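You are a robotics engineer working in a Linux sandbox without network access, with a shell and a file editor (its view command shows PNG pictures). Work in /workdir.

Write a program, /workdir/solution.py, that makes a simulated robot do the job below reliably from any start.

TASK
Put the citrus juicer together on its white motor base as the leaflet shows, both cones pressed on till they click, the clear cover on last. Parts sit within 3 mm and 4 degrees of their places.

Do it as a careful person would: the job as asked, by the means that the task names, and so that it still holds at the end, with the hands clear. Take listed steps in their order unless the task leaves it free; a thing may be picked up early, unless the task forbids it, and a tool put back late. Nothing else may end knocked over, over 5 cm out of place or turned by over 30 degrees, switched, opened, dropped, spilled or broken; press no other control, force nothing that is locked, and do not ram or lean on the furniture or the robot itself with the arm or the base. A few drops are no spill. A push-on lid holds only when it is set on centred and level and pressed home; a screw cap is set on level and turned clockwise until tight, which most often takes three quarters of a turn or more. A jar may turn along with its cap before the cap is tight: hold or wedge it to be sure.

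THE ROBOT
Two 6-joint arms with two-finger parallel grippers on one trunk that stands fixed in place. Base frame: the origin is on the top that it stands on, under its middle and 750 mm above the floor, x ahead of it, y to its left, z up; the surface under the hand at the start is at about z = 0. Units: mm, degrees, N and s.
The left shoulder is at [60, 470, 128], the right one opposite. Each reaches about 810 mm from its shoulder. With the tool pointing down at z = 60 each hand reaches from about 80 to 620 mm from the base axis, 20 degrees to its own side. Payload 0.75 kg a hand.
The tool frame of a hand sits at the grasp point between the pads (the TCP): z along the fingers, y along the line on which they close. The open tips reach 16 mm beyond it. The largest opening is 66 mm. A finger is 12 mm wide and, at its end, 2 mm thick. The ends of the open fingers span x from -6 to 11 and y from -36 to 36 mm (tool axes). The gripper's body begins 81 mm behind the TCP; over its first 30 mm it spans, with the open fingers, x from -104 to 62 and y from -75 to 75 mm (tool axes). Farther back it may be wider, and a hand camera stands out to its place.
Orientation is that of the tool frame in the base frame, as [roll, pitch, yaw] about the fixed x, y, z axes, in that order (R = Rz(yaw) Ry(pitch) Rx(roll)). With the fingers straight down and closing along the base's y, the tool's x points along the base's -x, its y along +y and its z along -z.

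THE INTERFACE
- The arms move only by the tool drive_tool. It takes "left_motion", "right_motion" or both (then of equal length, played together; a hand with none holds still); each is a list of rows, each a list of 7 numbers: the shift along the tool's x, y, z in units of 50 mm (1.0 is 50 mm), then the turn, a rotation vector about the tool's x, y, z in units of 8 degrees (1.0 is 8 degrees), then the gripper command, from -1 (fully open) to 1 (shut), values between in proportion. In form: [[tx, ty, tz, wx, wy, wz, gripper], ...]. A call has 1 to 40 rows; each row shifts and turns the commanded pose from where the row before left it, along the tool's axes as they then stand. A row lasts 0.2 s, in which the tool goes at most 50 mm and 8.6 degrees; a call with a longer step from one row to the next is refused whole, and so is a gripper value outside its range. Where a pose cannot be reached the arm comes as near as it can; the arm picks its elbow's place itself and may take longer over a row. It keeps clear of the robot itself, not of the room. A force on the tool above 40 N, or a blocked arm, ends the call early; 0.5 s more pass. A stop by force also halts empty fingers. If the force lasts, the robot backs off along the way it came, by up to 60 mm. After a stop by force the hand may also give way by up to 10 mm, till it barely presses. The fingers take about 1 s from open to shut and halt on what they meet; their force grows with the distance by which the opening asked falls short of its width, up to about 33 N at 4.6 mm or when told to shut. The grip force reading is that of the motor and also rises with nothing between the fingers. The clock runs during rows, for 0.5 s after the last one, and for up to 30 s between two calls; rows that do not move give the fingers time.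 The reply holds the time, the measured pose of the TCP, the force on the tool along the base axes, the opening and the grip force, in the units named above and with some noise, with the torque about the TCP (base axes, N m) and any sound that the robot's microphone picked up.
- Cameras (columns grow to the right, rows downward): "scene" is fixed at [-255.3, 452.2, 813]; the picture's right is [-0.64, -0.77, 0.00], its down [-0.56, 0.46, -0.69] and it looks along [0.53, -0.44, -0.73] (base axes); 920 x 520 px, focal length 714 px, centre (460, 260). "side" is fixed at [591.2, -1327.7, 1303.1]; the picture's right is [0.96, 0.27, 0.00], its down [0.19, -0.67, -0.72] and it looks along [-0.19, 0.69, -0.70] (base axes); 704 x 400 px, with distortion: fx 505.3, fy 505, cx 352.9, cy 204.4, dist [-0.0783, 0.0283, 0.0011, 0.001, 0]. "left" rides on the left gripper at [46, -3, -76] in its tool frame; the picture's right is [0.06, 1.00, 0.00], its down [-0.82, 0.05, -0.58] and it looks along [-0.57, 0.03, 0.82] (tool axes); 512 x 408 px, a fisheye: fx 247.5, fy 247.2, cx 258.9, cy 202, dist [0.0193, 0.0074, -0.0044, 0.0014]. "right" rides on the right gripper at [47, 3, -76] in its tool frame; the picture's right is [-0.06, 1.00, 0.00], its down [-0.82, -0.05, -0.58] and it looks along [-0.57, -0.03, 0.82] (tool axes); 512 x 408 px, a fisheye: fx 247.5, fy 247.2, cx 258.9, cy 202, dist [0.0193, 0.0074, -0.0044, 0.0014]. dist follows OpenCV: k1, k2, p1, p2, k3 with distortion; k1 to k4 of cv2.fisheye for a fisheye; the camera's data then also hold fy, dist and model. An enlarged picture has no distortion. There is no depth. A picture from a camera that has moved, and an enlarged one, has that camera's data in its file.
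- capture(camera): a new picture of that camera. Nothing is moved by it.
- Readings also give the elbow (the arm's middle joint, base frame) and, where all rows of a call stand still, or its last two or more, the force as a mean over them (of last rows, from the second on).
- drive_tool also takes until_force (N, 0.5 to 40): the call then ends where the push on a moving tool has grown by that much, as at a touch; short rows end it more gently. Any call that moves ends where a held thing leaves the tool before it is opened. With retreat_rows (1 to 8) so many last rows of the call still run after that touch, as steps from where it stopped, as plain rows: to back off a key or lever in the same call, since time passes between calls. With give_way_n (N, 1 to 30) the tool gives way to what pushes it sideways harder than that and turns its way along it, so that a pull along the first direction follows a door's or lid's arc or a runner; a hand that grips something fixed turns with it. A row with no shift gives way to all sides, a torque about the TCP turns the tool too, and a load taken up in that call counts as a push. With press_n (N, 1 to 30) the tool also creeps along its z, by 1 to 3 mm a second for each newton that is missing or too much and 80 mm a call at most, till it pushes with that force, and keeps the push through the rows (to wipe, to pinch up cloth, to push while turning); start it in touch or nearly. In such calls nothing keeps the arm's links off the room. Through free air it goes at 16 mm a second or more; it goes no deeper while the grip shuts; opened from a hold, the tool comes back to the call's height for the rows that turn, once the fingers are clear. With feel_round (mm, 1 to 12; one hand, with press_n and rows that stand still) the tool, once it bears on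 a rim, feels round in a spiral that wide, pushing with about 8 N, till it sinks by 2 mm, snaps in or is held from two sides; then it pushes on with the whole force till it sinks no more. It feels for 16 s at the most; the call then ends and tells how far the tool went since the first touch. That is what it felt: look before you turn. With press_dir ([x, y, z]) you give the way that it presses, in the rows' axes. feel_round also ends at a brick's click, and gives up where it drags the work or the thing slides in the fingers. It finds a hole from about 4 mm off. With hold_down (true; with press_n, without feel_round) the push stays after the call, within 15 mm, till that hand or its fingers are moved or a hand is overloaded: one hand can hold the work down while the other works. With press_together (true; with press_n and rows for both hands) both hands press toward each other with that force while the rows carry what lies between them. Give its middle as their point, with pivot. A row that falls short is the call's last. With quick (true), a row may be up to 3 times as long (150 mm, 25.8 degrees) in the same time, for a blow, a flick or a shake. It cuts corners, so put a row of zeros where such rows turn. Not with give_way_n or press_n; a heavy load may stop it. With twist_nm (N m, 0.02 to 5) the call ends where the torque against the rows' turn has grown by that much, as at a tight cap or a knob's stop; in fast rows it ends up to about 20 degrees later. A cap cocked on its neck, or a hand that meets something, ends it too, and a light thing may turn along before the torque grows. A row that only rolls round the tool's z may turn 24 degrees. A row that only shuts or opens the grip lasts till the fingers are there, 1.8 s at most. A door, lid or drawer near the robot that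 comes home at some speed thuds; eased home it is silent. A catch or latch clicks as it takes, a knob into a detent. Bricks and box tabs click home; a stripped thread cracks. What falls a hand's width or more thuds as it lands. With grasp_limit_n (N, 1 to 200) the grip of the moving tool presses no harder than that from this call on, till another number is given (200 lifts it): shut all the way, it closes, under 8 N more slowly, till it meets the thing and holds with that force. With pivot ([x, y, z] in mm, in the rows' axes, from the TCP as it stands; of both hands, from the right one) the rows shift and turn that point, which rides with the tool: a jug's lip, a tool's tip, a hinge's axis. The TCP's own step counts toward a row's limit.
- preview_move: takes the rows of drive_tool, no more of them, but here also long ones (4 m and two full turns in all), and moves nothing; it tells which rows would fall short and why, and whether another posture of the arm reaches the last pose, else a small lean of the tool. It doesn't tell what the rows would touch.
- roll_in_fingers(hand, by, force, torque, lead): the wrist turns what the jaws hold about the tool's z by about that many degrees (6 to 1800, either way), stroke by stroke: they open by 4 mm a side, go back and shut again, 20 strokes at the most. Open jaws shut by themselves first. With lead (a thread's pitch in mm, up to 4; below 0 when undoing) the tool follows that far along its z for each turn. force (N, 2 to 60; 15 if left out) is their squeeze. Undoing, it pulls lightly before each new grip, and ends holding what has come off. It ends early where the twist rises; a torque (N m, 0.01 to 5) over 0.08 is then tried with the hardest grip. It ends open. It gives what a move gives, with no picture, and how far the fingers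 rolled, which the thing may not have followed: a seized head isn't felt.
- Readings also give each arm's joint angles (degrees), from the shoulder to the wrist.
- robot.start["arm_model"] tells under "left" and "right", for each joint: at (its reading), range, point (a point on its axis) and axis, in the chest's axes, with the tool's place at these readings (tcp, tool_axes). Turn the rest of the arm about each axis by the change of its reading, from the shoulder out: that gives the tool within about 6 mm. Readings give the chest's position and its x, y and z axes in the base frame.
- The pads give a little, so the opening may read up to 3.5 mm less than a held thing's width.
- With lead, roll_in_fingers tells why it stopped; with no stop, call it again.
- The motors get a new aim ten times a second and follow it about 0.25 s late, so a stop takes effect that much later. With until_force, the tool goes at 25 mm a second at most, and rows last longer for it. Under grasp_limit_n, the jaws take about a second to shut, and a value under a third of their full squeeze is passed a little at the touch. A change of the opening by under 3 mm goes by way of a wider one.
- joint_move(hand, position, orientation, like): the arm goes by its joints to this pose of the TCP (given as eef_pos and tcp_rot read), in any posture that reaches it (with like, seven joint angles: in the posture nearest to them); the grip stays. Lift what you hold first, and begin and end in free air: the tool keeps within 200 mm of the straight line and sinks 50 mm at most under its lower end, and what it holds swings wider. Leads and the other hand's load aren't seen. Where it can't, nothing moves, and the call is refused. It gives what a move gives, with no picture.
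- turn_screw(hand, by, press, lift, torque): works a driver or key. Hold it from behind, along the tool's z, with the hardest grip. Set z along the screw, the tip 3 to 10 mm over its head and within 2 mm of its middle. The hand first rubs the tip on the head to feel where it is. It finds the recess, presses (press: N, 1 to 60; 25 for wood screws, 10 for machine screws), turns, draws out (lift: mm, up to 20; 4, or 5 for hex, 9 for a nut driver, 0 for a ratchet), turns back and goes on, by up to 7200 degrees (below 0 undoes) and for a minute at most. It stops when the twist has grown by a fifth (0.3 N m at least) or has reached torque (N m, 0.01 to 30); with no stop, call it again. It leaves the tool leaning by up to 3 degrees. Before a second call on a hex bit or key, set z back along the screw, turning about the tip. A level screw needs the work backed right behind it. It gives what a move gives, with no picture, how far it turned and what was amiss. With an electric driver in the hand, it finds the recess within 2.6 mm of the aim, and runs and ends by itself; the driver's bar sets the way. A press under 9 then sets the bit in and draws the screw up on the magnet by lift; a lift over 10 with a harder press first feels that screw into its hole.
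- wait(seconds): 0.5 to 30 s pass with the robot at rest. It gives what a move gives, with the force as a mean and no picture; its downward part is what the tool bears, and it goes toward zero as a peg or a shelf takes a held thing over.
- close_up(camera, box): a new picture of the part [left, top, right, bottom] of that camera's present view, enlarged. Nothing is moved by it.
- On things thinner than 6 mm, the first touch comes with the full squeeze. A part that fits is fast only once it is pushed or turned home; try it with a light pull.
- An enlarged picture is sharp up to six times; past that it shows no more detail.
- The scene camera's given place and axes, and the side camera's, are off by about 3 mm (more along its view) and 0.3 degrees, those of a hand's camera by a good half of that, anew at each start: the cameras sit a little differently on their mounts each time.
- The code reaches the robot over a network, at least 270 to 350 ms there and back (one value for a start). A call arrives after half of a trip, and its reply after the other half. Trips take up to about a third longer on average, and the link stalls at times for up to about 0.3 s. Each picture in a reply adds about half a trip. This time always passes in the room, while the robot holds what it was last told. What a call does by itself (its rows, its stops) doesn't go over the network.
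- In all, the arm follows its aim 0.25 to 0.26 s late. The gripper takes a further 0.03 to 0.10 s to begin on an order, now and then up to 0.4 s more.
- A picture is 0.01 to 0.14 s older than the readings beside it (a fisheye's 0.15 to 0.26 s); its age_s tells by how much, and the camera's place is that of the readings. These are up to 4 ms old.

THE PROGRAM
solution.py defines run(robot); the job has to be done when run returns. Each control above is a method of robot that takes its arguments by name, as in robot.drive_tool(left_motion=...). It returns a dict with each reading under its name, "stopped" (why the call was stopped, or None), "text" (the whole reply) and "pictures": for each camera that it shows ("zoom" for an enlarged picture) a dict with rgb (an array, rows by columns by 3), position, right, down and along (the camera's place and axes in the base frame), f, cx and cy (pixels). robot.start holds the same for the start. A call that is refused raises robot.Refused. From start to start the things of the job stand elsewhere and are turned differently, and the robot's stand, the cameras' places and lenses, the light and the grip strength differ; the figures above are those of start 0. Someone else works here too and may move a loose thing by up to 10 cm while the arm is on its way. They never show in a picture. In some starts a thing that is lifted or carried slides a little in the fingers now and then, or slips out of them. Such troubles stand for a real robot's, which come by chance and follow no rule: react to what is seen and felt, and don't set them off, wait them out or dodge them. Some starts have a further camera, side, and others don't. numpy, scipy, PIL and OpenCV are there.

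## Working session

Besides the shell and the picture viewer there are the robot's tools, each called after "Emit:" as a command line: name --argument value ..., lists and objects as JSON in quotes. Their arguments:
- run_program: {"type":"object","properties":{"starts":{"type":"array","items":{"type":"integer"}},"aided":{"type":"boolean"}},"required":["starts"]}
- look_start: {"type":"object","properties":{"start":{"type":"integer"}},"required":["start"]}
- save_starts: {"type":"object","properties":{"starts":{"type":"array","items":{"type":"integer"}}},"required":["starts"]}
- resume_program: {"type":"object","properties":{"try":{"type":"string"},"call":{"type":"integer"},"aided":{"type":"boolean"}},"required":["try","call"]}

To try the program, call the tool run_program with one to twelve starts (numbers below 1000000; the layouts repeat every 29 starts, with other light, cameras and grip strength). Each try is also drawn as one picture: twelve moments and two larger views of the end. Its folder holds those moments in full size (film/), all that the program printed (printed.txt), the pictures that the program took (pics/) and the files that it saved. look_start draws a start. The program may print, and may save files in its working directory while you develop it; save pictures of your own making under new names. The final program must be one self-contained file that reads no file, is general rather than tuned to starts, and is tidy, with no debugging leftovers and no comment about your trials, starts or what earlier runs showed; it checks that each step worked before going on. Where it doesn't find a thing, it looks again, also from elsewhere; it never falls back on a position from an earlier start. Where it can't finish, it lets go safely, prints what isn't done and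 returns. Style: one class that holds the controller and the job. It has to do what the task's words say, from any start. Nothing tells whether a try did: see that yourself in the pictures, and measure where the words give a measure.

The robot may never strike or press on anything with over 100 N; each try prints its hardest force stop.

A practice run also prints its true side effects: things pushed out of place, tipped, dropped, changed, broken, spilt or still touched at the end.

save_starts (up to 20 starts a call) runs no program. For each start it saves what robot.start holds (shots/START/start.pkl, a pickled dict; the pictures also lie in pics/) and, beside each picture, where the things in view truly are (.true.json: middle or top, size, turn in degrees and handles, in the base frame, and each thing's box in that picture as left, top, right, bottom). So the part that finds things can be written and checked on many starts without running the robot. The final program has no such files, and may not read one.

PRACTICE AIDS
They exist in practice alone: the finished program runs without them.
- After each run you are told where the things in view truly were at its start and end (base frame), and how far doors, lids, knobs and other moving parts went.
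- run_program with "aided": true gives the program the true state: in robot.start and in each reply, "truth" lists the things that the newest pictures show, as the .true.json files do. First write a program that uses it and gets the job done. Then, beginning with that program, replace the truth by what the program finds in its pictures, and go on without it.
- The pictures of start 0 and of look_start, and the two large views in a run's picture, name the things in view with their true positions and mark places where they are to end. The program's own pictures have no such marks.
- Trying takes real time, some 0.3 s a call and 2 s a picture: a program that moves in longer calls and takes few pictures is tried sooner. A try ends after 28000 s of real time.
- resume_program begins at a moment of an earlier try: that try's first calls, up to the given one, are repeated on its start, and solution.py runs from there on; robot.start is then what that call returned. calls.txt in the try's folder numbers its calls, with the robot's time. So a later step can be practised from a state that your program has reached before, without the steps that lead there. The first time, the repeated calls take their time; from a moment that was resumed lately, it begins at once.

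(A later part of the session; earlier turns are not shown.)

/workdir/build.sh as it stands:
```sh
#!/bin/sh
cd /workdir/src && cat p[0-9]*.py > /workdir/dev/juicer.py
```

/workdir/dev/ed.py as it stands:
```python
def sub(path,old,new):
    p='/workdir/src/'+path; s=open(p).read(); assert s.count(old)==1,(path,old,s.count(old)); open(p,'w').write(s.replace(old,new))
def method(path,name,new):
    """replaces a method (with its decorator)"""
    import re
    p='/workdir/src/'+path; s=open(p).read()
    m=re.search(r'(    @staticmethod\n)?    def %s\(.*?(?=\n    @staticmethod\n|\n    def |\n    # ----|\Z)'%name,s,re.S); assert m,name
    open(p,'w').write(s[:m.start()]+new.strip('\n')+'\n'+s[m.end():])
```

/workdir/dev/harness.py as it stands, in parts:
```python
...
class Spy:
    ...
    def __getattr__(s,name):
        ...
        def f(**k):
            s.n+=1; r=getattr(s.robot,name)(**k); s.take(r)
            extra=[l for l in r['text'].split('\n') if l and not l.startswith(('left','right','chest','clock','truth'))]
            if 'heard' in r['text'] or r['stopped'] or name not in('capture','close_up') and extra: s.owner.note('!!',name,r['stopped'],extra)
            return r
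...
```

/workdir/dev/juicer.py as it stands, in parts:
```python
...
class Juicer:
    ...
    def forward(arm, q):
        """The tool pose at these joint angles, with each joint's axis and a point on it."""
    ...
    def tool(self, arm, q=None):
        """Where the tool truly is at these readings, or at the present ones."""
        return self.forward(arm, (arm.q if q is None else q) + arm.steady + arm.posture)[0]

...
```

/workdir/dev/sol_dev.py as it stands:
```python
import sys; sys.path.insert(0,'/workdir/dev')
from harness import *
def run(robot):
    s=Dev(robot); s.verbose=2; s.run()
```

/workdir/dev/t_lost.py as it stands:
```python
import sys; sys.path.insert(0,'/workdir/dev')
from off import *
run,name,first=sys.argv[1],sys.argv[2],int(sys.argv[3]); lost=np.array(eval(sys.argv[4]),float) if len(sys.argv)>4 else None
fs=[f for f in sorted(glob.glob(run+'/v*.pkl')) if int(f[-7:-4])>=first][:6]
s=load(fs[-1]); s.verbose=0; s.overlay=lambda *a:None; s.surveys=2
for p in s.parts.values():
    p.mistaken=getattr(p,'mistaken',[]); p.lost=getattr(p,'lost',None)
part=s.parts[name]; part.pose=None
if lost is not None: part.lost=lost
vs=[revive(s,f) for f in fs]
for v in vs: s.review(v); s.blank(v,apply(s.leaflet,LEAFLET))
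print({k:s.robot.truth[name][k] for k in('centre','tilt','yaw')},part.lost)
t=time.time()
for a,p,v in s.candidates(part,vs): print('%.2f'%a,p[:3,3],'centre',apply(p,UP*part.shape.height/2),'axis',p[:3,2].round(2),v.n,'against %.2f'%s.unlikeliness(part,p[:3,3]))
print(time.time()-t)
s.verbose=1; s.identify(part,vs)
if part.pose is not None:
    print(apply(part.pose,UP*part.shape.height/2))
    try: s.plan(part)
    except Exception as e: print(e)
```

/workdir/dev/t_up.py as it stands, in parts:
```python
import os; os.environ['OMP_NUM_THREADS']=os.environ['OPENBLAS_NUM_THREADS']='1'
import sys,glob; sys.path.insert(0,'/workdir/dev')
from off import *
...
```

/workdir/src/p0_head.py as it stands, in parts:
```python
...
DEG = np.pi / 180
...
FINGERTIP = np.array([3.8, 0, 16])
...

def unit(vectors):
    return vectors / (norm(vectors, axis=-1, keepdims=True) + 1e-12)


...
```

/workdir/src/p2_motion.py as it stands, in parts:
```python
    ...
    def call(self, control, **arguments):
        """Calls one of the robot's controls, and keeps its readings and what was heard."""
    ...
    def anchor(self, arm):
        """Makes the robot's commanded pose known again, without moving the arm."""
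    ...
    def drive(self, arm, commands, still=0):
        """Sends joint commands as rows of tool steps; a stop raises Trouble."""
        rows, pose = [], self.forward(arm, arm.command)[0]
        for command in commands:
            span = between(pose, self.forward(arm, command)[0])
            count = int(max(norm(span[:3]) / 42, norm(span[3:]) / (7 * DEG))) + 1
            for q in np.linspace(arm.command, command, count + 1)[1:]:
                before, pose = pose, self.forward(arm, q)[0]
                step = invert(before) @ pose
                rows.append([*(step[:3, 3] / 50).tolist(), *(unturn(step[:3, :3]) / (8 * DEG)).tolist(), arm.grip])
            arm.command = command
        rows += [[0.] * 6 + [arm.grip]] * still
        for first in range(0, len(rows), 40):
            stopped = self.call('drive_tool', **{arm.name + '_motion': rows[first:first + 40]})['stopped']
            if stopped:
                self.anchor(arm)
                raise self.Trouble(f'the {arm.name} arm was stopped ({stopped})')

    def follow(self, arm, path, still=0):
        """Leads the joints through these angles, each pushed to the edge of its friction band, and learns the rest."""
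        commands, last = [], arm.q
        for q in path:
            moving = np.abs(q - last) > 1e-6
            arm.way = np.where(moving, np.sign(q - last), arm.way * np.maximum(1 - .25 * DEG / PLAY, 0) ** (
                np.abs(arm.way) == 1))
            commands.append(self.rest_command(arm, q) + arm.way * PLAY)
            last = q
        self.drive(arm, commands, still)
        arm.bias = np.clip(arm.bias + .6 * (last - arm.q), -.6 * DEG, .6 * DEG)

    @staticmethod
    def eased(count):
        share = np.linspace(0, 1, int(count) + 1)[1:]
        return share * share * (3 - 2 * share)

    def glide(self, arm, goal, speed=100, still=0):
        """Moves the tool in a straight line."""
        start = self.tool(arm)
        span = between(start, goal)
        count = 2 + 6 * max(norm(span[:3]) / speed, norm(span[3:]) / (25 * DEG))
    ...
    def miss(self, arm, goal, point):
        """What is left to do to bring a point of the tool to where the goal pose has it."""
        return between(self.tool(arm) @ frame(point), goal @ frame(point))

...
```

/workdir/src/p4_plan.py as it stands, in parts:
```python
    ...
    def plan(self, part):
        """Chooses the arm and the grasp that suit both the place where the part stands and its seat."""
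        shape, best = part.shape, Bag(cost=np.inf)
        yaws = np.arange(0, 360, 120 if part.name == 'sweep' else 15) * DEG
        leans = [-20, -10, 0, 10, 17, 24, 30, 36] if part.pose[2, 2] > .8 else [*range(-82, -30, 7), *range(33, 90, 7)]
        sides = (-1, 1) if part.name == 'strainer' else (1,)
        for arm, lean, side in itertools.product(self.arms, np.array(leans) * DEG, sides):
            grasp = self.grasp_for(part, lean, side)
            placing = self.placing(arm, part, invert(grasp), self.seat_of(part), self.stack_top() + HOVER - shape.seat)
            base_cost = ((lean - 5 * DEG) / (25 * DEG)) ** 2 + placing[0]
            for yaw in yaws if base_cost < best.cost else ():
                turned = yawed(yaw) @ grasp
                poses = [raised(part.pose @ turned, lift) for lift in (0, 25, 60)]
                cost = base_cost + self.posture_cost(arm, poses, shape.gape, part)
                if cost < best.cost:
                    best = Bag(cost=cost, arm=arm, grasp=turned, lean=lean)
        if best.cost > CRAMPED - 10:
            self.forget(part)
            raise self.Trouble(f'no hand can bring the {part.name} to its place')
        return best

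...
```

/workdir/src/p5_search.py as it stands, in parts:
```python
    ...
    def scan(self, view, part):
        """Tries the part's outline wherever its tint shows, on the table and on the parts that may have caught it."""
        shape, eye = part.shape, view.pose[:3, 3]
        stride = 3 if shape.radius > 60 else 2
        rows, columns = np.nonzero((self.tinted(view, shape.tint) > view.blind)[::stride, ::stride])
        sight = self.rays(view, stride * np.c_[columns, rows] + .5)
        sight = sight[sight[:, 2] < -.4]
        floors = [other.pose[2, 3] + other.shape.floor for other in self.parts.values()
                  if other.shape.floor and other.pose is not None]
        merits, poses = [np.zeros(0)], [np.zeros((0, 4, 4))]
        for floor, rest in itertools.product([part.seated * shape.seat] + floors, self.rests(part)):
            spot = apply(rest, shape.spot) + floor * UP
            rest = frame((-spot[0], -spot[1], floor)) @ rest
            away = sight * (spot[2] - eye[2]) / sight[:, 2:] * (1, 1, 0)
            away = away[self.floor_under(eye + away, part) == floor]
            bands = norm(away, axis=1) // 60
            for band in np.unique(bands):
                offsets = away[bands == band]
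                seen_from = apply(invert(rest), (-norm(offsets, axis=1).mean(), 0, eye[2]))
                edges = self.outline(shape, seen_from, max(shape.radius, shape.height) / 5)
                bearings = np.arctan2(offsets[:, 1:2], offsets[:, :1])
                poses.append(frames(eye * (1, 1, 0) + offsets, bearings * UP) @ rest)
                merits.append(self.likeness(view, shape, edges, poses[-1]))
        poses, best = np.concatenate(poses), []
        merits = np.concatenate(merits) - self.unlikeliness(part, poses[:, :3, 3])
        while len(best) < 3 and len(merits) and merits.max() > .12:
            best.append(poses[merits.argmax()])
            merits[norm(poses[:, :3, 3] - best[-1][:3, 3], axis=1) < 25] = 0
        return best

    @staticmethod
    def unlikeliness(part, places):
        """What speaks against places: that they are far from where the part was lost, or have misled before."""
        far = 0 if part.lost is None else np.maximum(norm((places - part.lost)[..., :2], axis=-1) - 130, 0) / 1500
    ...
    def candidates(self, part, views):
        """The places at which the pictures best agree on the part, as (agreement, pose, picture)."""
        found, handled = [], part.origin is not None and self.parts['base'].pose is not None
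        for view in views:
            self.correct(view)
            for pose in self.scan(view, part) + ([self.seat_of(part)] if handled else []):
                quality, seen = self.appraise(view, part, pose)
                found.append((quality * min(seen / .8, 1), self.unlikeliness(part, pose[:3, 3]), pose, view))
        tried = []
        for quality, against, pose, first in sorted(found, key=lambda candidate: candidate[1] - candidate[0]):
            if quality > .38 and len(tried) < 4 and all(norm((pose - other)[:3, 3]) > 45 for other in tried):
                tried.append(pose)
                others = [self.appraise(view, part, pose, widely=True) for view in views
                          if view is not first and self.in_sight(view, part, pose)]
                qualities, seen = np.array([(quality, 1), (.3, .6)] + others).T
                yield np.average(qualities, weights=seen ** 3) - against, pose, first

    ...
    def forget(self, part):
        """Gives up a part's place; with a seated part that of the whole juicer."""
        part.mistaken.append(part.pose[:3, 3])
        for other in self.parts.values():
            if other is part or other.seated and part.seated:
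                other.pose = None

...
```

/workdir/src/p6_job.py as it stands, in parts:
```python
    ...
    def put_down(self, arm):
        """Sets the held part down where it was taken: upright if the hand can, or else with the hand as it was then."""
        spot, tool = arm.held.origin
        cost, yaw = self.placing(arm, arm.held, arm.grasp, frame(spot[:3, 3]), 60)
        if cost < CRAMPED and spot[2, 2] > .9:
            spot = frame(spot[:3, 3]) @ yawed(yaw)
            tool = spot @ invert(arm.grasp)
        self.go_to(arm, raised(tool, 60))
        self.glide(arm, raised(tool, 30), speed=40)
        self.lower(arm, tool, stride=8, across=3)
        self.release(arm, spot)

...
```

```bash
cd /workdir && grep -h -A0 "identify" runs/02[5-8]*/printed.txt | cut -c1-220 | head -50; for r in runs/02[5-8]*; do echo $r $(grep -c "drop " $r/log.txt); done
```

```text
  identify ('spindle', (array([547.2, 193.5,  12.4]), 'err [380.2 235.5 -27.6] tilt 95.6/95')) {'centre': [167.0, -42.0, 60.0], 'tilt': 95, 'yaw': 57.0}
--
  identify ('spindle', None) {'centre': [290.0, -4.0, 100.0], 'tilt': 0, 'yaw': 120.0}
  identify ('spindle', None) {'centre': [290.0, -4.0, 100.0], 'tilt': 0, 'yaw': 120.0}
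  identify ('spindle', None) {'centre': [290.0, -4.0, 100.0], 'tilt': 0, 'yaw': 120.0}
  identify ('spindle', None) {'centre': [290.0, -4.0, 100.0], 'tilt': 0, 'yaw': 120.0}
--
  identify ('spindle', None) {'centre': [290.0, -4.0, 100.0], 'tilt': 0, 'yaw': 120.0}
  identify ('spindle', None) {'centre': [290.0, -4.0, 100.0], 'tilt': 0, 'yaw': 120.0}
  identify ('spindle', None) {'centre': [290.0, -4.0, 100.0], 'tilt': 0, 'yaw': 120.0}
  identify ('spindle', None) {'centre': [290.0, -4.0, 100.0], 'tilt': 0, 'yaw': 120.0}
--
  identify ('spindle', None) {'centre': [290.0, -4.0, 100.0], 'tilt': 0, 'yaw': 120.0}
  identify ('spindle', None) {'centre': [290.0, -4.0, 100.0], 'tilt': 0, 'yaw': 120.0}
  identify ('spindle', None) {'centre': [290.0, -4.0, 100.0], 'tilt': 0, 'yaw': 120.0}
  identify ('spindle', None) {'centre': [290.0, -4.0, 100.0], 'tilt': 0, 'yaw': 120.0}
--
  identify ('spindle', None) {'centre': [290.0, -4.0, 100.0], 'tilt': 0, 'yaw': 120.0}
  identify ('spindle', (array([ 297. , -129.2,   12.3]), 'err [   7.  -125.2  -39.7] tilt 96.4/0')) {'centre': [290.0, -4.0, 100.0], 'tilt': 0, 'yaw': 120.0}
--
  identify ('spindle', None) {'centre': [290.0, -4.0, 100.0], 'tilt': 0, 'yaw': 120.0}
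  identify ('spindle', None) {'centre': [290.0, -4.0, 100.0], 'tilt': 0, 'yaw': 120.0}
  identify ('spindle', None) {'centre': [290.0, -4.0, 100.0], 'tilt': 0, 'yaw': 120.0}
  identify ('spindle', None) {'centre': [290.0, -4.0, 100.0], 'tilt': 0, 'yaw': 120.0}
--
  identify ('spindle', None) {'centre': [290.0, -4.0, 100.0], 'tilt': 0, 'yaw': 120.0}
  identify ('spindle', None) {'centre': [290.0, -4.0, 100.0], 'tilt': 0, 'yaw': 120.0}
  identify ('spindle', None) {'centre': [290.0, -4.0, 100.0], 'tilt': 0, 'yaw': 120.0}
  identify ('spindle', None) {'centre': [290.0, -4.0, 100.0], 'tilt': 0, 'yaw': 120.0}
--
  identify ('spindle', None) {'centre': [290.0, -4.0, 100.0], 'tilt': 0, 'yaw': 120.0}
  identify ('spindle', None) {'centre': [290.0, -4.0, 100.0], 'tilt': 0, 'yaw': 120.0}
  identify ('spindle', None) {'centre': [290.0, -4.0, 100.0], 'tilt': 0, 'yaw': 120.0}
  identify ('spindle', None) {'centre': [290.0, -4.0, 100.0], 'tilt': 0, 'yaw': 120.0}
--
  identify ('jug', (array([267.7, 124.7,   0. ]), 'err [ 0.4 -0.2  0. ] tilt 0.0/0 yaw 2')) {'centre': [283.0, 128.0, 30.0], 'tilt': 0, 'yaw': -169.0}
--
  identify ('strainer', (array([ 274.9, -155.7,   -0. ]), 'err [ 3.9  1.3 -0. ] tilt 0.0/0')) {'centre': [271.0, -157.0, 11.0], 'tilt': 0, 'yaw': -101.0}
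--
  identify ('sweep', None) {'centre': [218.0, -33.0, 112.0], 'tilt': 0, 'yaw': 19.0}
  identify ('sweep', None) {'centre': [218.0, -33.0, 112.0], 'tilt': 0, 'yaw': 19.0}
  identify ('sweep', (array([208.9, -36. , 104.2]), 'err [2.3 0.9 0.2] tilt 1.1/0 yaw -0')) {'centre': [218.0, -33.0, 112.0], 'tilt': 0, 'yaw': 19.0}
--
  identify ('small cone', (array([ 300.8, -204.5,   -0. ]), 'err [ 1.8 -0.5 -0. ] tilt 0.0/0')) {'centre': [299.0, -204.0, 17.0], 'tilt': 0, 'yaw': 95.0}
--
  identify ('large cone', (array([253.4, 106.7,  -0. ]), 'err [ 2.4  0.7 -0. ] tilt 0.0/0')) {'centre': [251.0, 106.0, 24.0], 'tilt': 0, 'yaw': 114.0}
--
  identify ('cover', (array([ 320.2, -176.9,   -0. ]), 'err [ 2.2  1.1 -0. ] tilt 0.0/0')) {'centre': [318.0, -178.0, 40.0], 'tilt': 0, 'yaw': 173.0}
--
  identify ('spindle', (array([432.6, -22.5,  11.1]), 'err [32.6 40.5 20.1] tilt 95.0/95')) {'centre': [400.0, -63.0, 8.0], 'tilt': 95, 'yaw': 168.0}
runs/025_start46 0
runs/025_start48 0
runs/025_start51 0
runs/025_start52 0
runs/026_start46 0
runs/026_start51 0
runs/027_start52 1
runs/027_start53 1
runs/027_start54 2
runs/027_start55 4
runs/028_start44 1
runs/028_start45 1
runs/028_start46 1
runs/028_start47 1
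```

```bash
cd /workdir && kill -- -$(cat /tmp/bash_jobs.1000/a37ddf6d1143/pid) 2>/dev/null; cat > /tmp/e.py <<'E'
import sys; sys.path.insert(0,'/workdir/dev')
from ed import *
sub('p2_motion.py','''"""Sends joint commands as rows of tool steps; a stop raises Trouble."""
        rows, pose = [], self.forward(arm, arm.command)[0]
        for command in commands:
''','''"""Sends joint commands as rows of tool steps; a stop, or a row that falls short, raises Trouble."""
        rows, pose = [], self.forward(arm, arm.command)[0]
        for command in np.clip(np.reshape(commands, (-1, 6)), arm.limits[0] + DEG, arm.limits[1] - DEG):
''')
sub('p2_motion.py','''            stopped = self.call('drive_tool', **{arm.name + '_motion': rows[first:first + 40]})['stopped']
            if stopped:
                self.anchor(arm)
                raise self.Trouble(f'the {arm.name} arm was stopped ({stopped})')
''','''            reply = self.call('drive_tool', **{arm.name + '_motion': rows[first:first + 40]})
            if reply['stopped'] or 'out of reach' in reply['text']:
                self.anchor(arm)
                raise self.Trouble(f'the {arm.name} arm was stopped ({reply["stopped"] or "out of reach"})')
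''')
sub('p2_motion.py','''        self.drive(arm, commands, still)
        arm.bias =''','''        self.drive(arm, commands, still)
        if norm(self.miss(arm, self.tool(arm, last), FINGERTIP)[:3]) > 25:
            self.anchor(arm)
            raise self.Trouble(f'the {arm.name} arm has not got where it was sent')
        arm.bias =''')
sub('p5_search.py','''        poses, best = np.concatenate(poses), []
        merits = np.concatenate(merits) - self.unlikeliness(part, poses[:, :3, 3])
        while len(best) < 3 and len(merits) and merits.max() > .12:
            best.append(poses[merits.argmax()])
            merits[norm(poses[:, :3, 3] - best[-1][:3, 3], axis=1) < 25] = 0
        return best
''','''        poses, best = np.concatenate(poses), []
        merits = np.concatenate(merits) - self.unlikeliness(part, poses)
        for kind in (upright(poses), ~upright(poses)):
            left = merits * kind
            for _ in range(3):
                if np.any(left > .12):
                    best.append(poses[left.argmax()])
                    left[alike(poses, best[-1], 25)] = 0
        return best
''')
method('p5_search.py','unlikeliness','''
    @staticmethod
    def unlikeliness(part, poses):
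        """What speaks against poses: far from where the part was lost, lying though not lost, or misleading before."""
        against = sum(.05 * alike(poses, pose, 20) for pose in part.mistaken)
        if part.lost is None:
            return against + .06 * ~upright(poses)
        return against + np.maximum(norm(poses[..., :2, 3] - part.lost[:2], axis=-1) - 130, 0) / 1500
''')
sub('p5_search.py','self.unlikeliness(part, pose[:3, 3]), pose, view))','self.unlikeliness(part, pose), pose, view))')
sub('p5_search.py','len(tried) < 4 and all(norm((pose - other)[:3, 3]) > 45 for other in tried):','len(tried) < 5 and not any(alike(pose, other, 45) for other in tried):')
sub('p5_search.py','part.mistaken.append(part.pose[:3, 3])','part.mistaken.append(part.pose)')
sub('p0_head.py','''def unit(vectors):''','''def upright(poses):
    return poses[..., 2, 2] > .8


def alike(poses, pose, reach):
    """Which poses are this near to a pose, and stand or lie as it does."""
    return (norm((poses - pose)[..., :3, 3], axis=-1) < reach) & (upright(poses) == upright(pose))


def unit(vectors):''')
sub('p4_plan.py','if part.pose[2, 2] > .8 else','if upright(part.pose) else')
sub('p6_job.py','spot[2, 2] > .9:','upright(spot):')
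E
python3 /tmp/e.py && ./build.sh; sed -i "s/not l.startswith(('left','right','chest','clock','truth'))/not l.startswith(('left','right','chest','clock','truth')) or 'out of reach' in l/" dev/harness.py; sed -i "s/s.unlikeliness(part,p\[:3,3\])/s.unlikeliness(part,p)/; s/p.mistaken=getattr(p,'mistaken',\[\])/p.mistaken=[]/" dev/t_lost.py; timeout 570 python3 dev/t_up.py 029_start57 029_start62 029_start65 029_start64 029_start60 029_start67
```

```text
029_start57 la up 81 lie 43 far  0    | sm up 55 lie 52 far  0    | sp up 80 lie 50 far 51   
029_start60 la up 78 lie 42 far  0    | sm up 55 lie 42 far  0    | sp up 80 lie 33 far 50   
029_start62 la up 82 lie 46 far  0    | sm up 65 lie 46 far  0    | sp up 77 lie 67 far 45   
029_start64 la up 80 lie 41 far  0    | sm up 63 lie 28 far  0    | sp up 84 lie 46 far 63   
029_start65 la up 77 lie 45 far  0    | sm up 60 lie 17 far  0    | sp up 81 lie 42 far 46   
029_start67 la up 67 lie 24 far  0    | sm up 59 lie 51 far  0    | sp up 84 lie 51 far 46   
```

```bash
cd /workdir && for r in runs/027* runs/028*; do echo == $r; grep -E "drop |identify (spindle|small|large)|TROUBLE" $r/log.txt | awk 'f||/drop /{f=1;print}' | cut -c1-150 | head -8; grep -E "identify \('(sp|sm|la)" $r/printed.txt | grep -v "'tilt': 0" | cut -c1-220 | head -3; done
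```

```text
== runs/027_start52
[37 94s] !! drop spindle [226.3 -67.6 106. ]
[40 101s] TROUBLE the spindle is not between the fingers
[57 134s] identify spindle (array([547.2, 193.5,  12.4]), 'err [380.2 235.5 -27.6] tilt 95.6/95')
[57 134s] TROUBLE no hand can bring the spindle to its place
[57 134s] TROUBLE no hand can bring the spindle to its place
[57 134s] TROUBLE no hand can bring the spindle to its place
[57 134s] TROUBLE no hand can bring the spindle to its place
[57 134s] TROUBLE no hand can bring the spindle to its place
  identify ('spindle', (array([547.2, 193.5,  12.4]), 'err [380.2 235.5 -27.6] tilt 95.6/95')) {'centre': [167.0, -42.0, 60.0], 'tilt': 95, 'yaw': 57.0}
== runs/027_start53
[43 105s] !! drop spindle [288.3  -4.6 101. ]
[46 111s] TROUBLE the spindle is not between the fingers
[63 146s] identify spindle None
[77 186s] identify spindle None
[91 246s] identify spindle None
[105 299s] identify spindle None
[105 299s] TROUBLE the spindle is not to be found
[119 355s] identify spindle None
== runs/027_start54
[74 153s] !! drop jug [267.7 126.  144.2]
[77 160s] TROUBLE the jug is not between the fingers
[159 319s] !! drop strainer [ 275.2 -154.9  148.8]
[162 326s] TROUBLE the strainer is not between the fingers
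== runs/027_start55
[161 328s] !! drop sweep [209.1 -33.9 224.3]
[164 335s] TROUBLE the sweep is not between the fingers
[266 550s] !! drop small cone [ 300.3 -203.6  134.9]
[269 557s] TROUBLE the small cone is not between the fingers
[286 592s] identify small cone (array([ 300.8, -204.5,   -0. ]), 'err [ 1.8 -0.5 -0. ] tilt 0.0/0')
[339 707s] !! drop large cone [307.9   5.8 139.1]
[342 714s] TROUBLE the large cone is not between the fingers
[359 751s] identify large cone (array([253.4, 106.7,  -0. ]), 'err [ 2.4  0.7 -0. ] tilt 0.0/0')
== runs/028_start44
[44 102s] !! drop spindle [444.9  -2.1  40.1]
[46 106s] TROUBLE dropped
[63 140s] identify spindle (array([432.6, -22.5,  11.1]), 'err [32.6 40.5 20.1] tilt 95.0/95')
  identify ('spindle', (array([432.6, -22.5,  11.1]), 'err [32.6 40.5 20.1] tilt 95.0/95')) {'centre': [400.0, -63.0, 8.0], 'tilt': 95, 'yaw': 168.0}
== runs/028_start45
[39 98s] !! drop spindle [386.  -17.3  79.1]
[41 103s] TROUBLE dropped
[58 137s] identify spindle (array([374. ,  -1.3,  12.3]), 'err [ 25.  -45.3  24.3] tilt 95.7/95')
  identify ('spindle', (array([374. ,  -1.3,  12.3]), 'err [ 25.  -45.3  24.3] tilt 95.7/95')) {'centre': [349.0, 44.0, 8.0], 'tilt': 95, 'yaw': 27.0}
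== runs/028_start46
[39 100s] !! drop spindle [336.2 -72.2  72.6]
[41 105s] TROUBLE dropped
[58 139s] identify spindle (array([381.7, -82.4,  12.8]), 'err [-27.3 -41.4  23.8] tilt 96.0/95')
[58 139s] TROUBLE no hand can bring the spindle to its place
[72 194s] identify spindle (array([381.5, -81.9,  12.7]), 'err [-27.5 -40.9  23.7] tilt 95.9/95')
[72 194s] TROUBLE no hand can bring the spindle to its place
[86 250s] identify spindle (array([381.6, -81.3,  12.3]), 'err [-27.4 -40.3  23.3] tilt 95.8/95')
[86 250s] TROUBLE no hand can bring the spindle to its place
  identify ('spindle', (array([381.7, -82.4,  12.8]), 'err [-27.3 -41.4  23.8] tilt 96.0/95')) {'centre': [409.0, -41.0, 8.0], 'tilt': 95, 'yaw': -35.0}
  identify ('spindle', (array([381.5, -81.9,  12.7]), 'err [-27.5 -40.9  23.7] tilt 95.9/95')) {'centre': [409.0, -41.0, 8.0], 'tilt': 95, 'yaw': -35.0}
  identify ('spindle', (array([381.6, -81.3,  12.3]), 'err [-27.4 -40.3  23.3] tilt 95.8/95')) {'centre': [409.0, -41.0, 8.0], 'tilt': 95, 'yaw': -35.0}
== runs/028_start47
[39 100s] !! drop spindle [262.   -1.4 101. ]
[41 103s] TROUBLE dropped
[58 137s] identify spindle (array([261. ,  -1.6,  51.6]), 'err [ 0.   2.4 -0.4] tilt 1.6/0')
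```

```bash
cd /workdir && export OMP_NUM_THREADS=1; (python3 dev/t_lost.py runs/028_start44 spindle 47 "(445,-2,40)"; python3 dev/t_lost.py runs/028_start45 spindle 42 "(386,-17,80)" ) 2>&1 | grep -v "measure" | cut -c1-170 > /tmp/a.txt & (python3 dev/t_lost.py runs/028_start47 spindle 42 "(262,-1,100)"; python3 dev/t_lost.py runs/027_start55 "small cone" 270 "(300,-203,135)"; python3 dev/t_lost.py runs/027_start52 spindle 41 "(226,-67,106)") 2>&1 | grep -v measure | cut -c1-170 > /tmp/b.txt; wait; cat /tmp/a.txt /tmp/b.txt; cat dev/t_lie2.py
```

```text
{'centre': [400.0, -63.0, 8.0], 'tilt': 95, 'yaw': 168.0} [445.  -2.  40.]
0.66 [436.6 -23.8  12.4] centre [404.2 -59.6   8.1] axis [-0.7 -0.7 -0.1] 60 against 0.00
0.41 [383.5 -94.6  12.4] centre [408.8 -53.4   8.1] axis [ 0.5  0.8 -0.1] 60 against 0.00
0.33 [ 234.6 -274.7    4.2] centre [ 234.6 -274.7   52.7] axis [0. 0. 1.] 60 against 0.14
0.28 [382.3 -80.7   0. ] centre [382.3 -80.7  48.5] axis [0. 0. 1.] 60 against 0.00
0.42 [ 157.2 -244.4    4.2] centre [ 157.2 -244.4   52.7] axis [0. 0. 1.] 58 against 0.16
55.29321098327637
[0 0s] identify spindle (array([431.8, -23.8,  12.1]), 'err [31.8 39.2 21.1] tilt 93.4/95')
[402.  -61.9   9.2]
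[0 0s] plan spindle right lean 89 cost 20.0 q [ 44.2  37.1  76.4  15.   66.1 166.9] 2.4s
{'centre': [349.0, 44.0, 8.0], 'tilt': 95, 'yaw': 27.0} [386. -17.  80.]
0.75 [373.9  -0.3  12.4] centre [347.3  40.1   8.1] axis [-0.6  0.8 -0.1] 55 against 0.00
0.48 [324.6  69.6  12.4] centre [355.   32.1   8.1] axis [ 0.6 -0.8 -0.1] 48 against 0.00
0.32 [340.1  58.7   0. ] centre [340.1  58.7  48.5] axis [0. 0. 1.] 48 against 0.00
0.38 [ 172.9 -250.6    4.2] centre [ 172.9 -250.6   52.7] axis [0. 0. 1.] 53 against 0.12
0.29 [216.  152.5   3. ] centre [216.  152.5  51.5] axis [0. 0. 1.] 46 against 0.07
46.196136236190796
[0 0s] identify spindle (array([374.1,  -1.3,  12.3]), 'err [ 25.1 -45.3  24.3] tilt 95.7/95')
[349.6  40.2   7.5]
[0 0s] plan spindle left lean -75 cost 14.3 q [55.  25.4 98.1  1.8 37.2 -5.9] 2.3s
{'centre': [261.0, -4.0, 100.0], 'tilt': 0, 'yaw': 102.0} [262.  -1. 100.]
0.59 [260.4   1.7  52. ] centre [260.4   1.7 100.5] axis [0. 0. 1.] 47 against 0.00
0.26 [ 277.8 -126.5   12.4] centre [ 230.3 -135.     8.1] axis [-1.  -0.2 -0.1] 47 against 0.00
0.28 [266.4 -65.6   0. ] centre [266.4 -65.6  48.5] axis [0. 0. 1.] 47 against 0.00
0.34 [271.8 -58.8  64.3] centre [223.5 -57.   60.1] axis [-1.   0.  -0.1] 47 against 0.00
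0.41 [478.1 -72.8  12.4] centre [483.7 -24.8   8.1] axis [ 0.1  1.  -0.1] 57 against 0.07
67.74270486831665
[0 0s] identify spindle (array([261. ,  -1.6,  51.6]), 'err [ 0.   2.4 -0.4] tilt 1.6/0')
[260.3  -0.4 100.1]
[0 0s] plan spindle left lean 10 cost 0.0 q [67.7 24.6 76.2 -2.8 67.8 -1.2] 1.5s
{'centre': [299.0, -204.0, 17.0], 'tilt': 0, 'yaw': 95.0} [ 300. -203.  135.]
0.68 [ 300.5 -204.6    0. ] centre [ 300.5 -204.6   17. ] axis [0. 0. 1.] 283 against 0.00
0.55 [ 290.3 -209.9   24.1] centre [ 304.9 -205.    16.9] axis [ 0.9  0.3 -0.4] 283 against 0.00
8.320514678955078
[0 0s] identify small cone (array([ 300.8, -204.6,   -0. ]), 'err [ 1.8 -0.6 -0. ] tilt 0.0/0')
[ 300.8 -204.6   17. ]
[0 0s] plan small cone right lean 10 cost 0.0 q [ 49.1   8.4 123.1  -3.4  39.6  -1.6] 1.6s
{'centre': [167.0, -42.0, 60.0], 'tilt': 95, 'yaw': 57.0} [226. -67. 106.]
0.62 [213.6 -67.9  64.4] centre [170.3 -46.5  60.2] axis [-0.9  0.4 -0.1] 52 against 0.00
0.38 [164.9 -43.4  64.4] centre [206.2 -68.4  60.2] axis [ 0.8 -0.5 -0.1] 52 against 0.00
0.43 [ 183.5 -264.9    4.2] centre [ 183.5 -264.9   52.7] axis [0. 0. 1.] 52 against 0.05
0.30 [212.6 -96.7   0. ] centre [212.6 -96.7  48.5] axis [0. 0. 1.] 44 against 0.00
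0.40 [546.5 196.8  12.4] centre [594.7 199.4   8.1] axis [ 1.   0.1 -0.1] 46 against 0.19
47.478272438049316
[0 0s] identify spindle (array([212.6, -62.4,  64.3]), 'err [ 45.6 -20.4  24.3] tilt 96.5/95')
[169.1 -41.6  58.9]
no hand can bring the spindle to its place
import sys; sys.path.insert(0,'/workdir/dev')
from off import *
s=load('runs/020_start49/ck_jug.pkl'); s.note=lambda *a:None
for p in s.parts.values():
    p.mistaken=[]; p.lost=None
    if p.name!='base': p.pose=None
s.parts['base'].pose=frame((200,-200,0))
part=s.parts['spindle']; part.seated=False; s.surveys=2; rests=s.rests(part)[1:]
for xy in((250,100),(380,0)):
  for r in rests[::3]:
    part.pose=frame((*xy,0))@r
    try: p=s.plan(part); print(xy,'%4.0f'%np.degrees(np.arctan2(r[1,2],r[0,2])),p.arm.name,'%.0f %.1f'%(p.lean/DEG,p.cost),s.joints_for(p.arm,part.pose@p.grasp)/DEG)
    except RuntimeError: print(xy,'%4.0f'%np.degrees(np.arctan2(r[1,2],r[0,2])),'FAIL')
print(s.arms[0].limits/DEG)
```

```bash
cd /workdir && sed -i 's/against + .06 \* ~upright/against + .08 * ~upright/' src/p5_search.py && ./build.sh && awk 'length>120' dev/juicer.py; cp dev/sol_dev.py solution.py; ls pics | head -50
```

```text
b.png
g_base.png
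g_cover.png
g_jug.png
g_large.png
g_small.png
g_spindle.png
g_strainer.png
g_sweep.png
m.png
r.png
scenes_0.png
scenes_12.png
scenes_18.png
scenes_24.png
scenes_6.png
```

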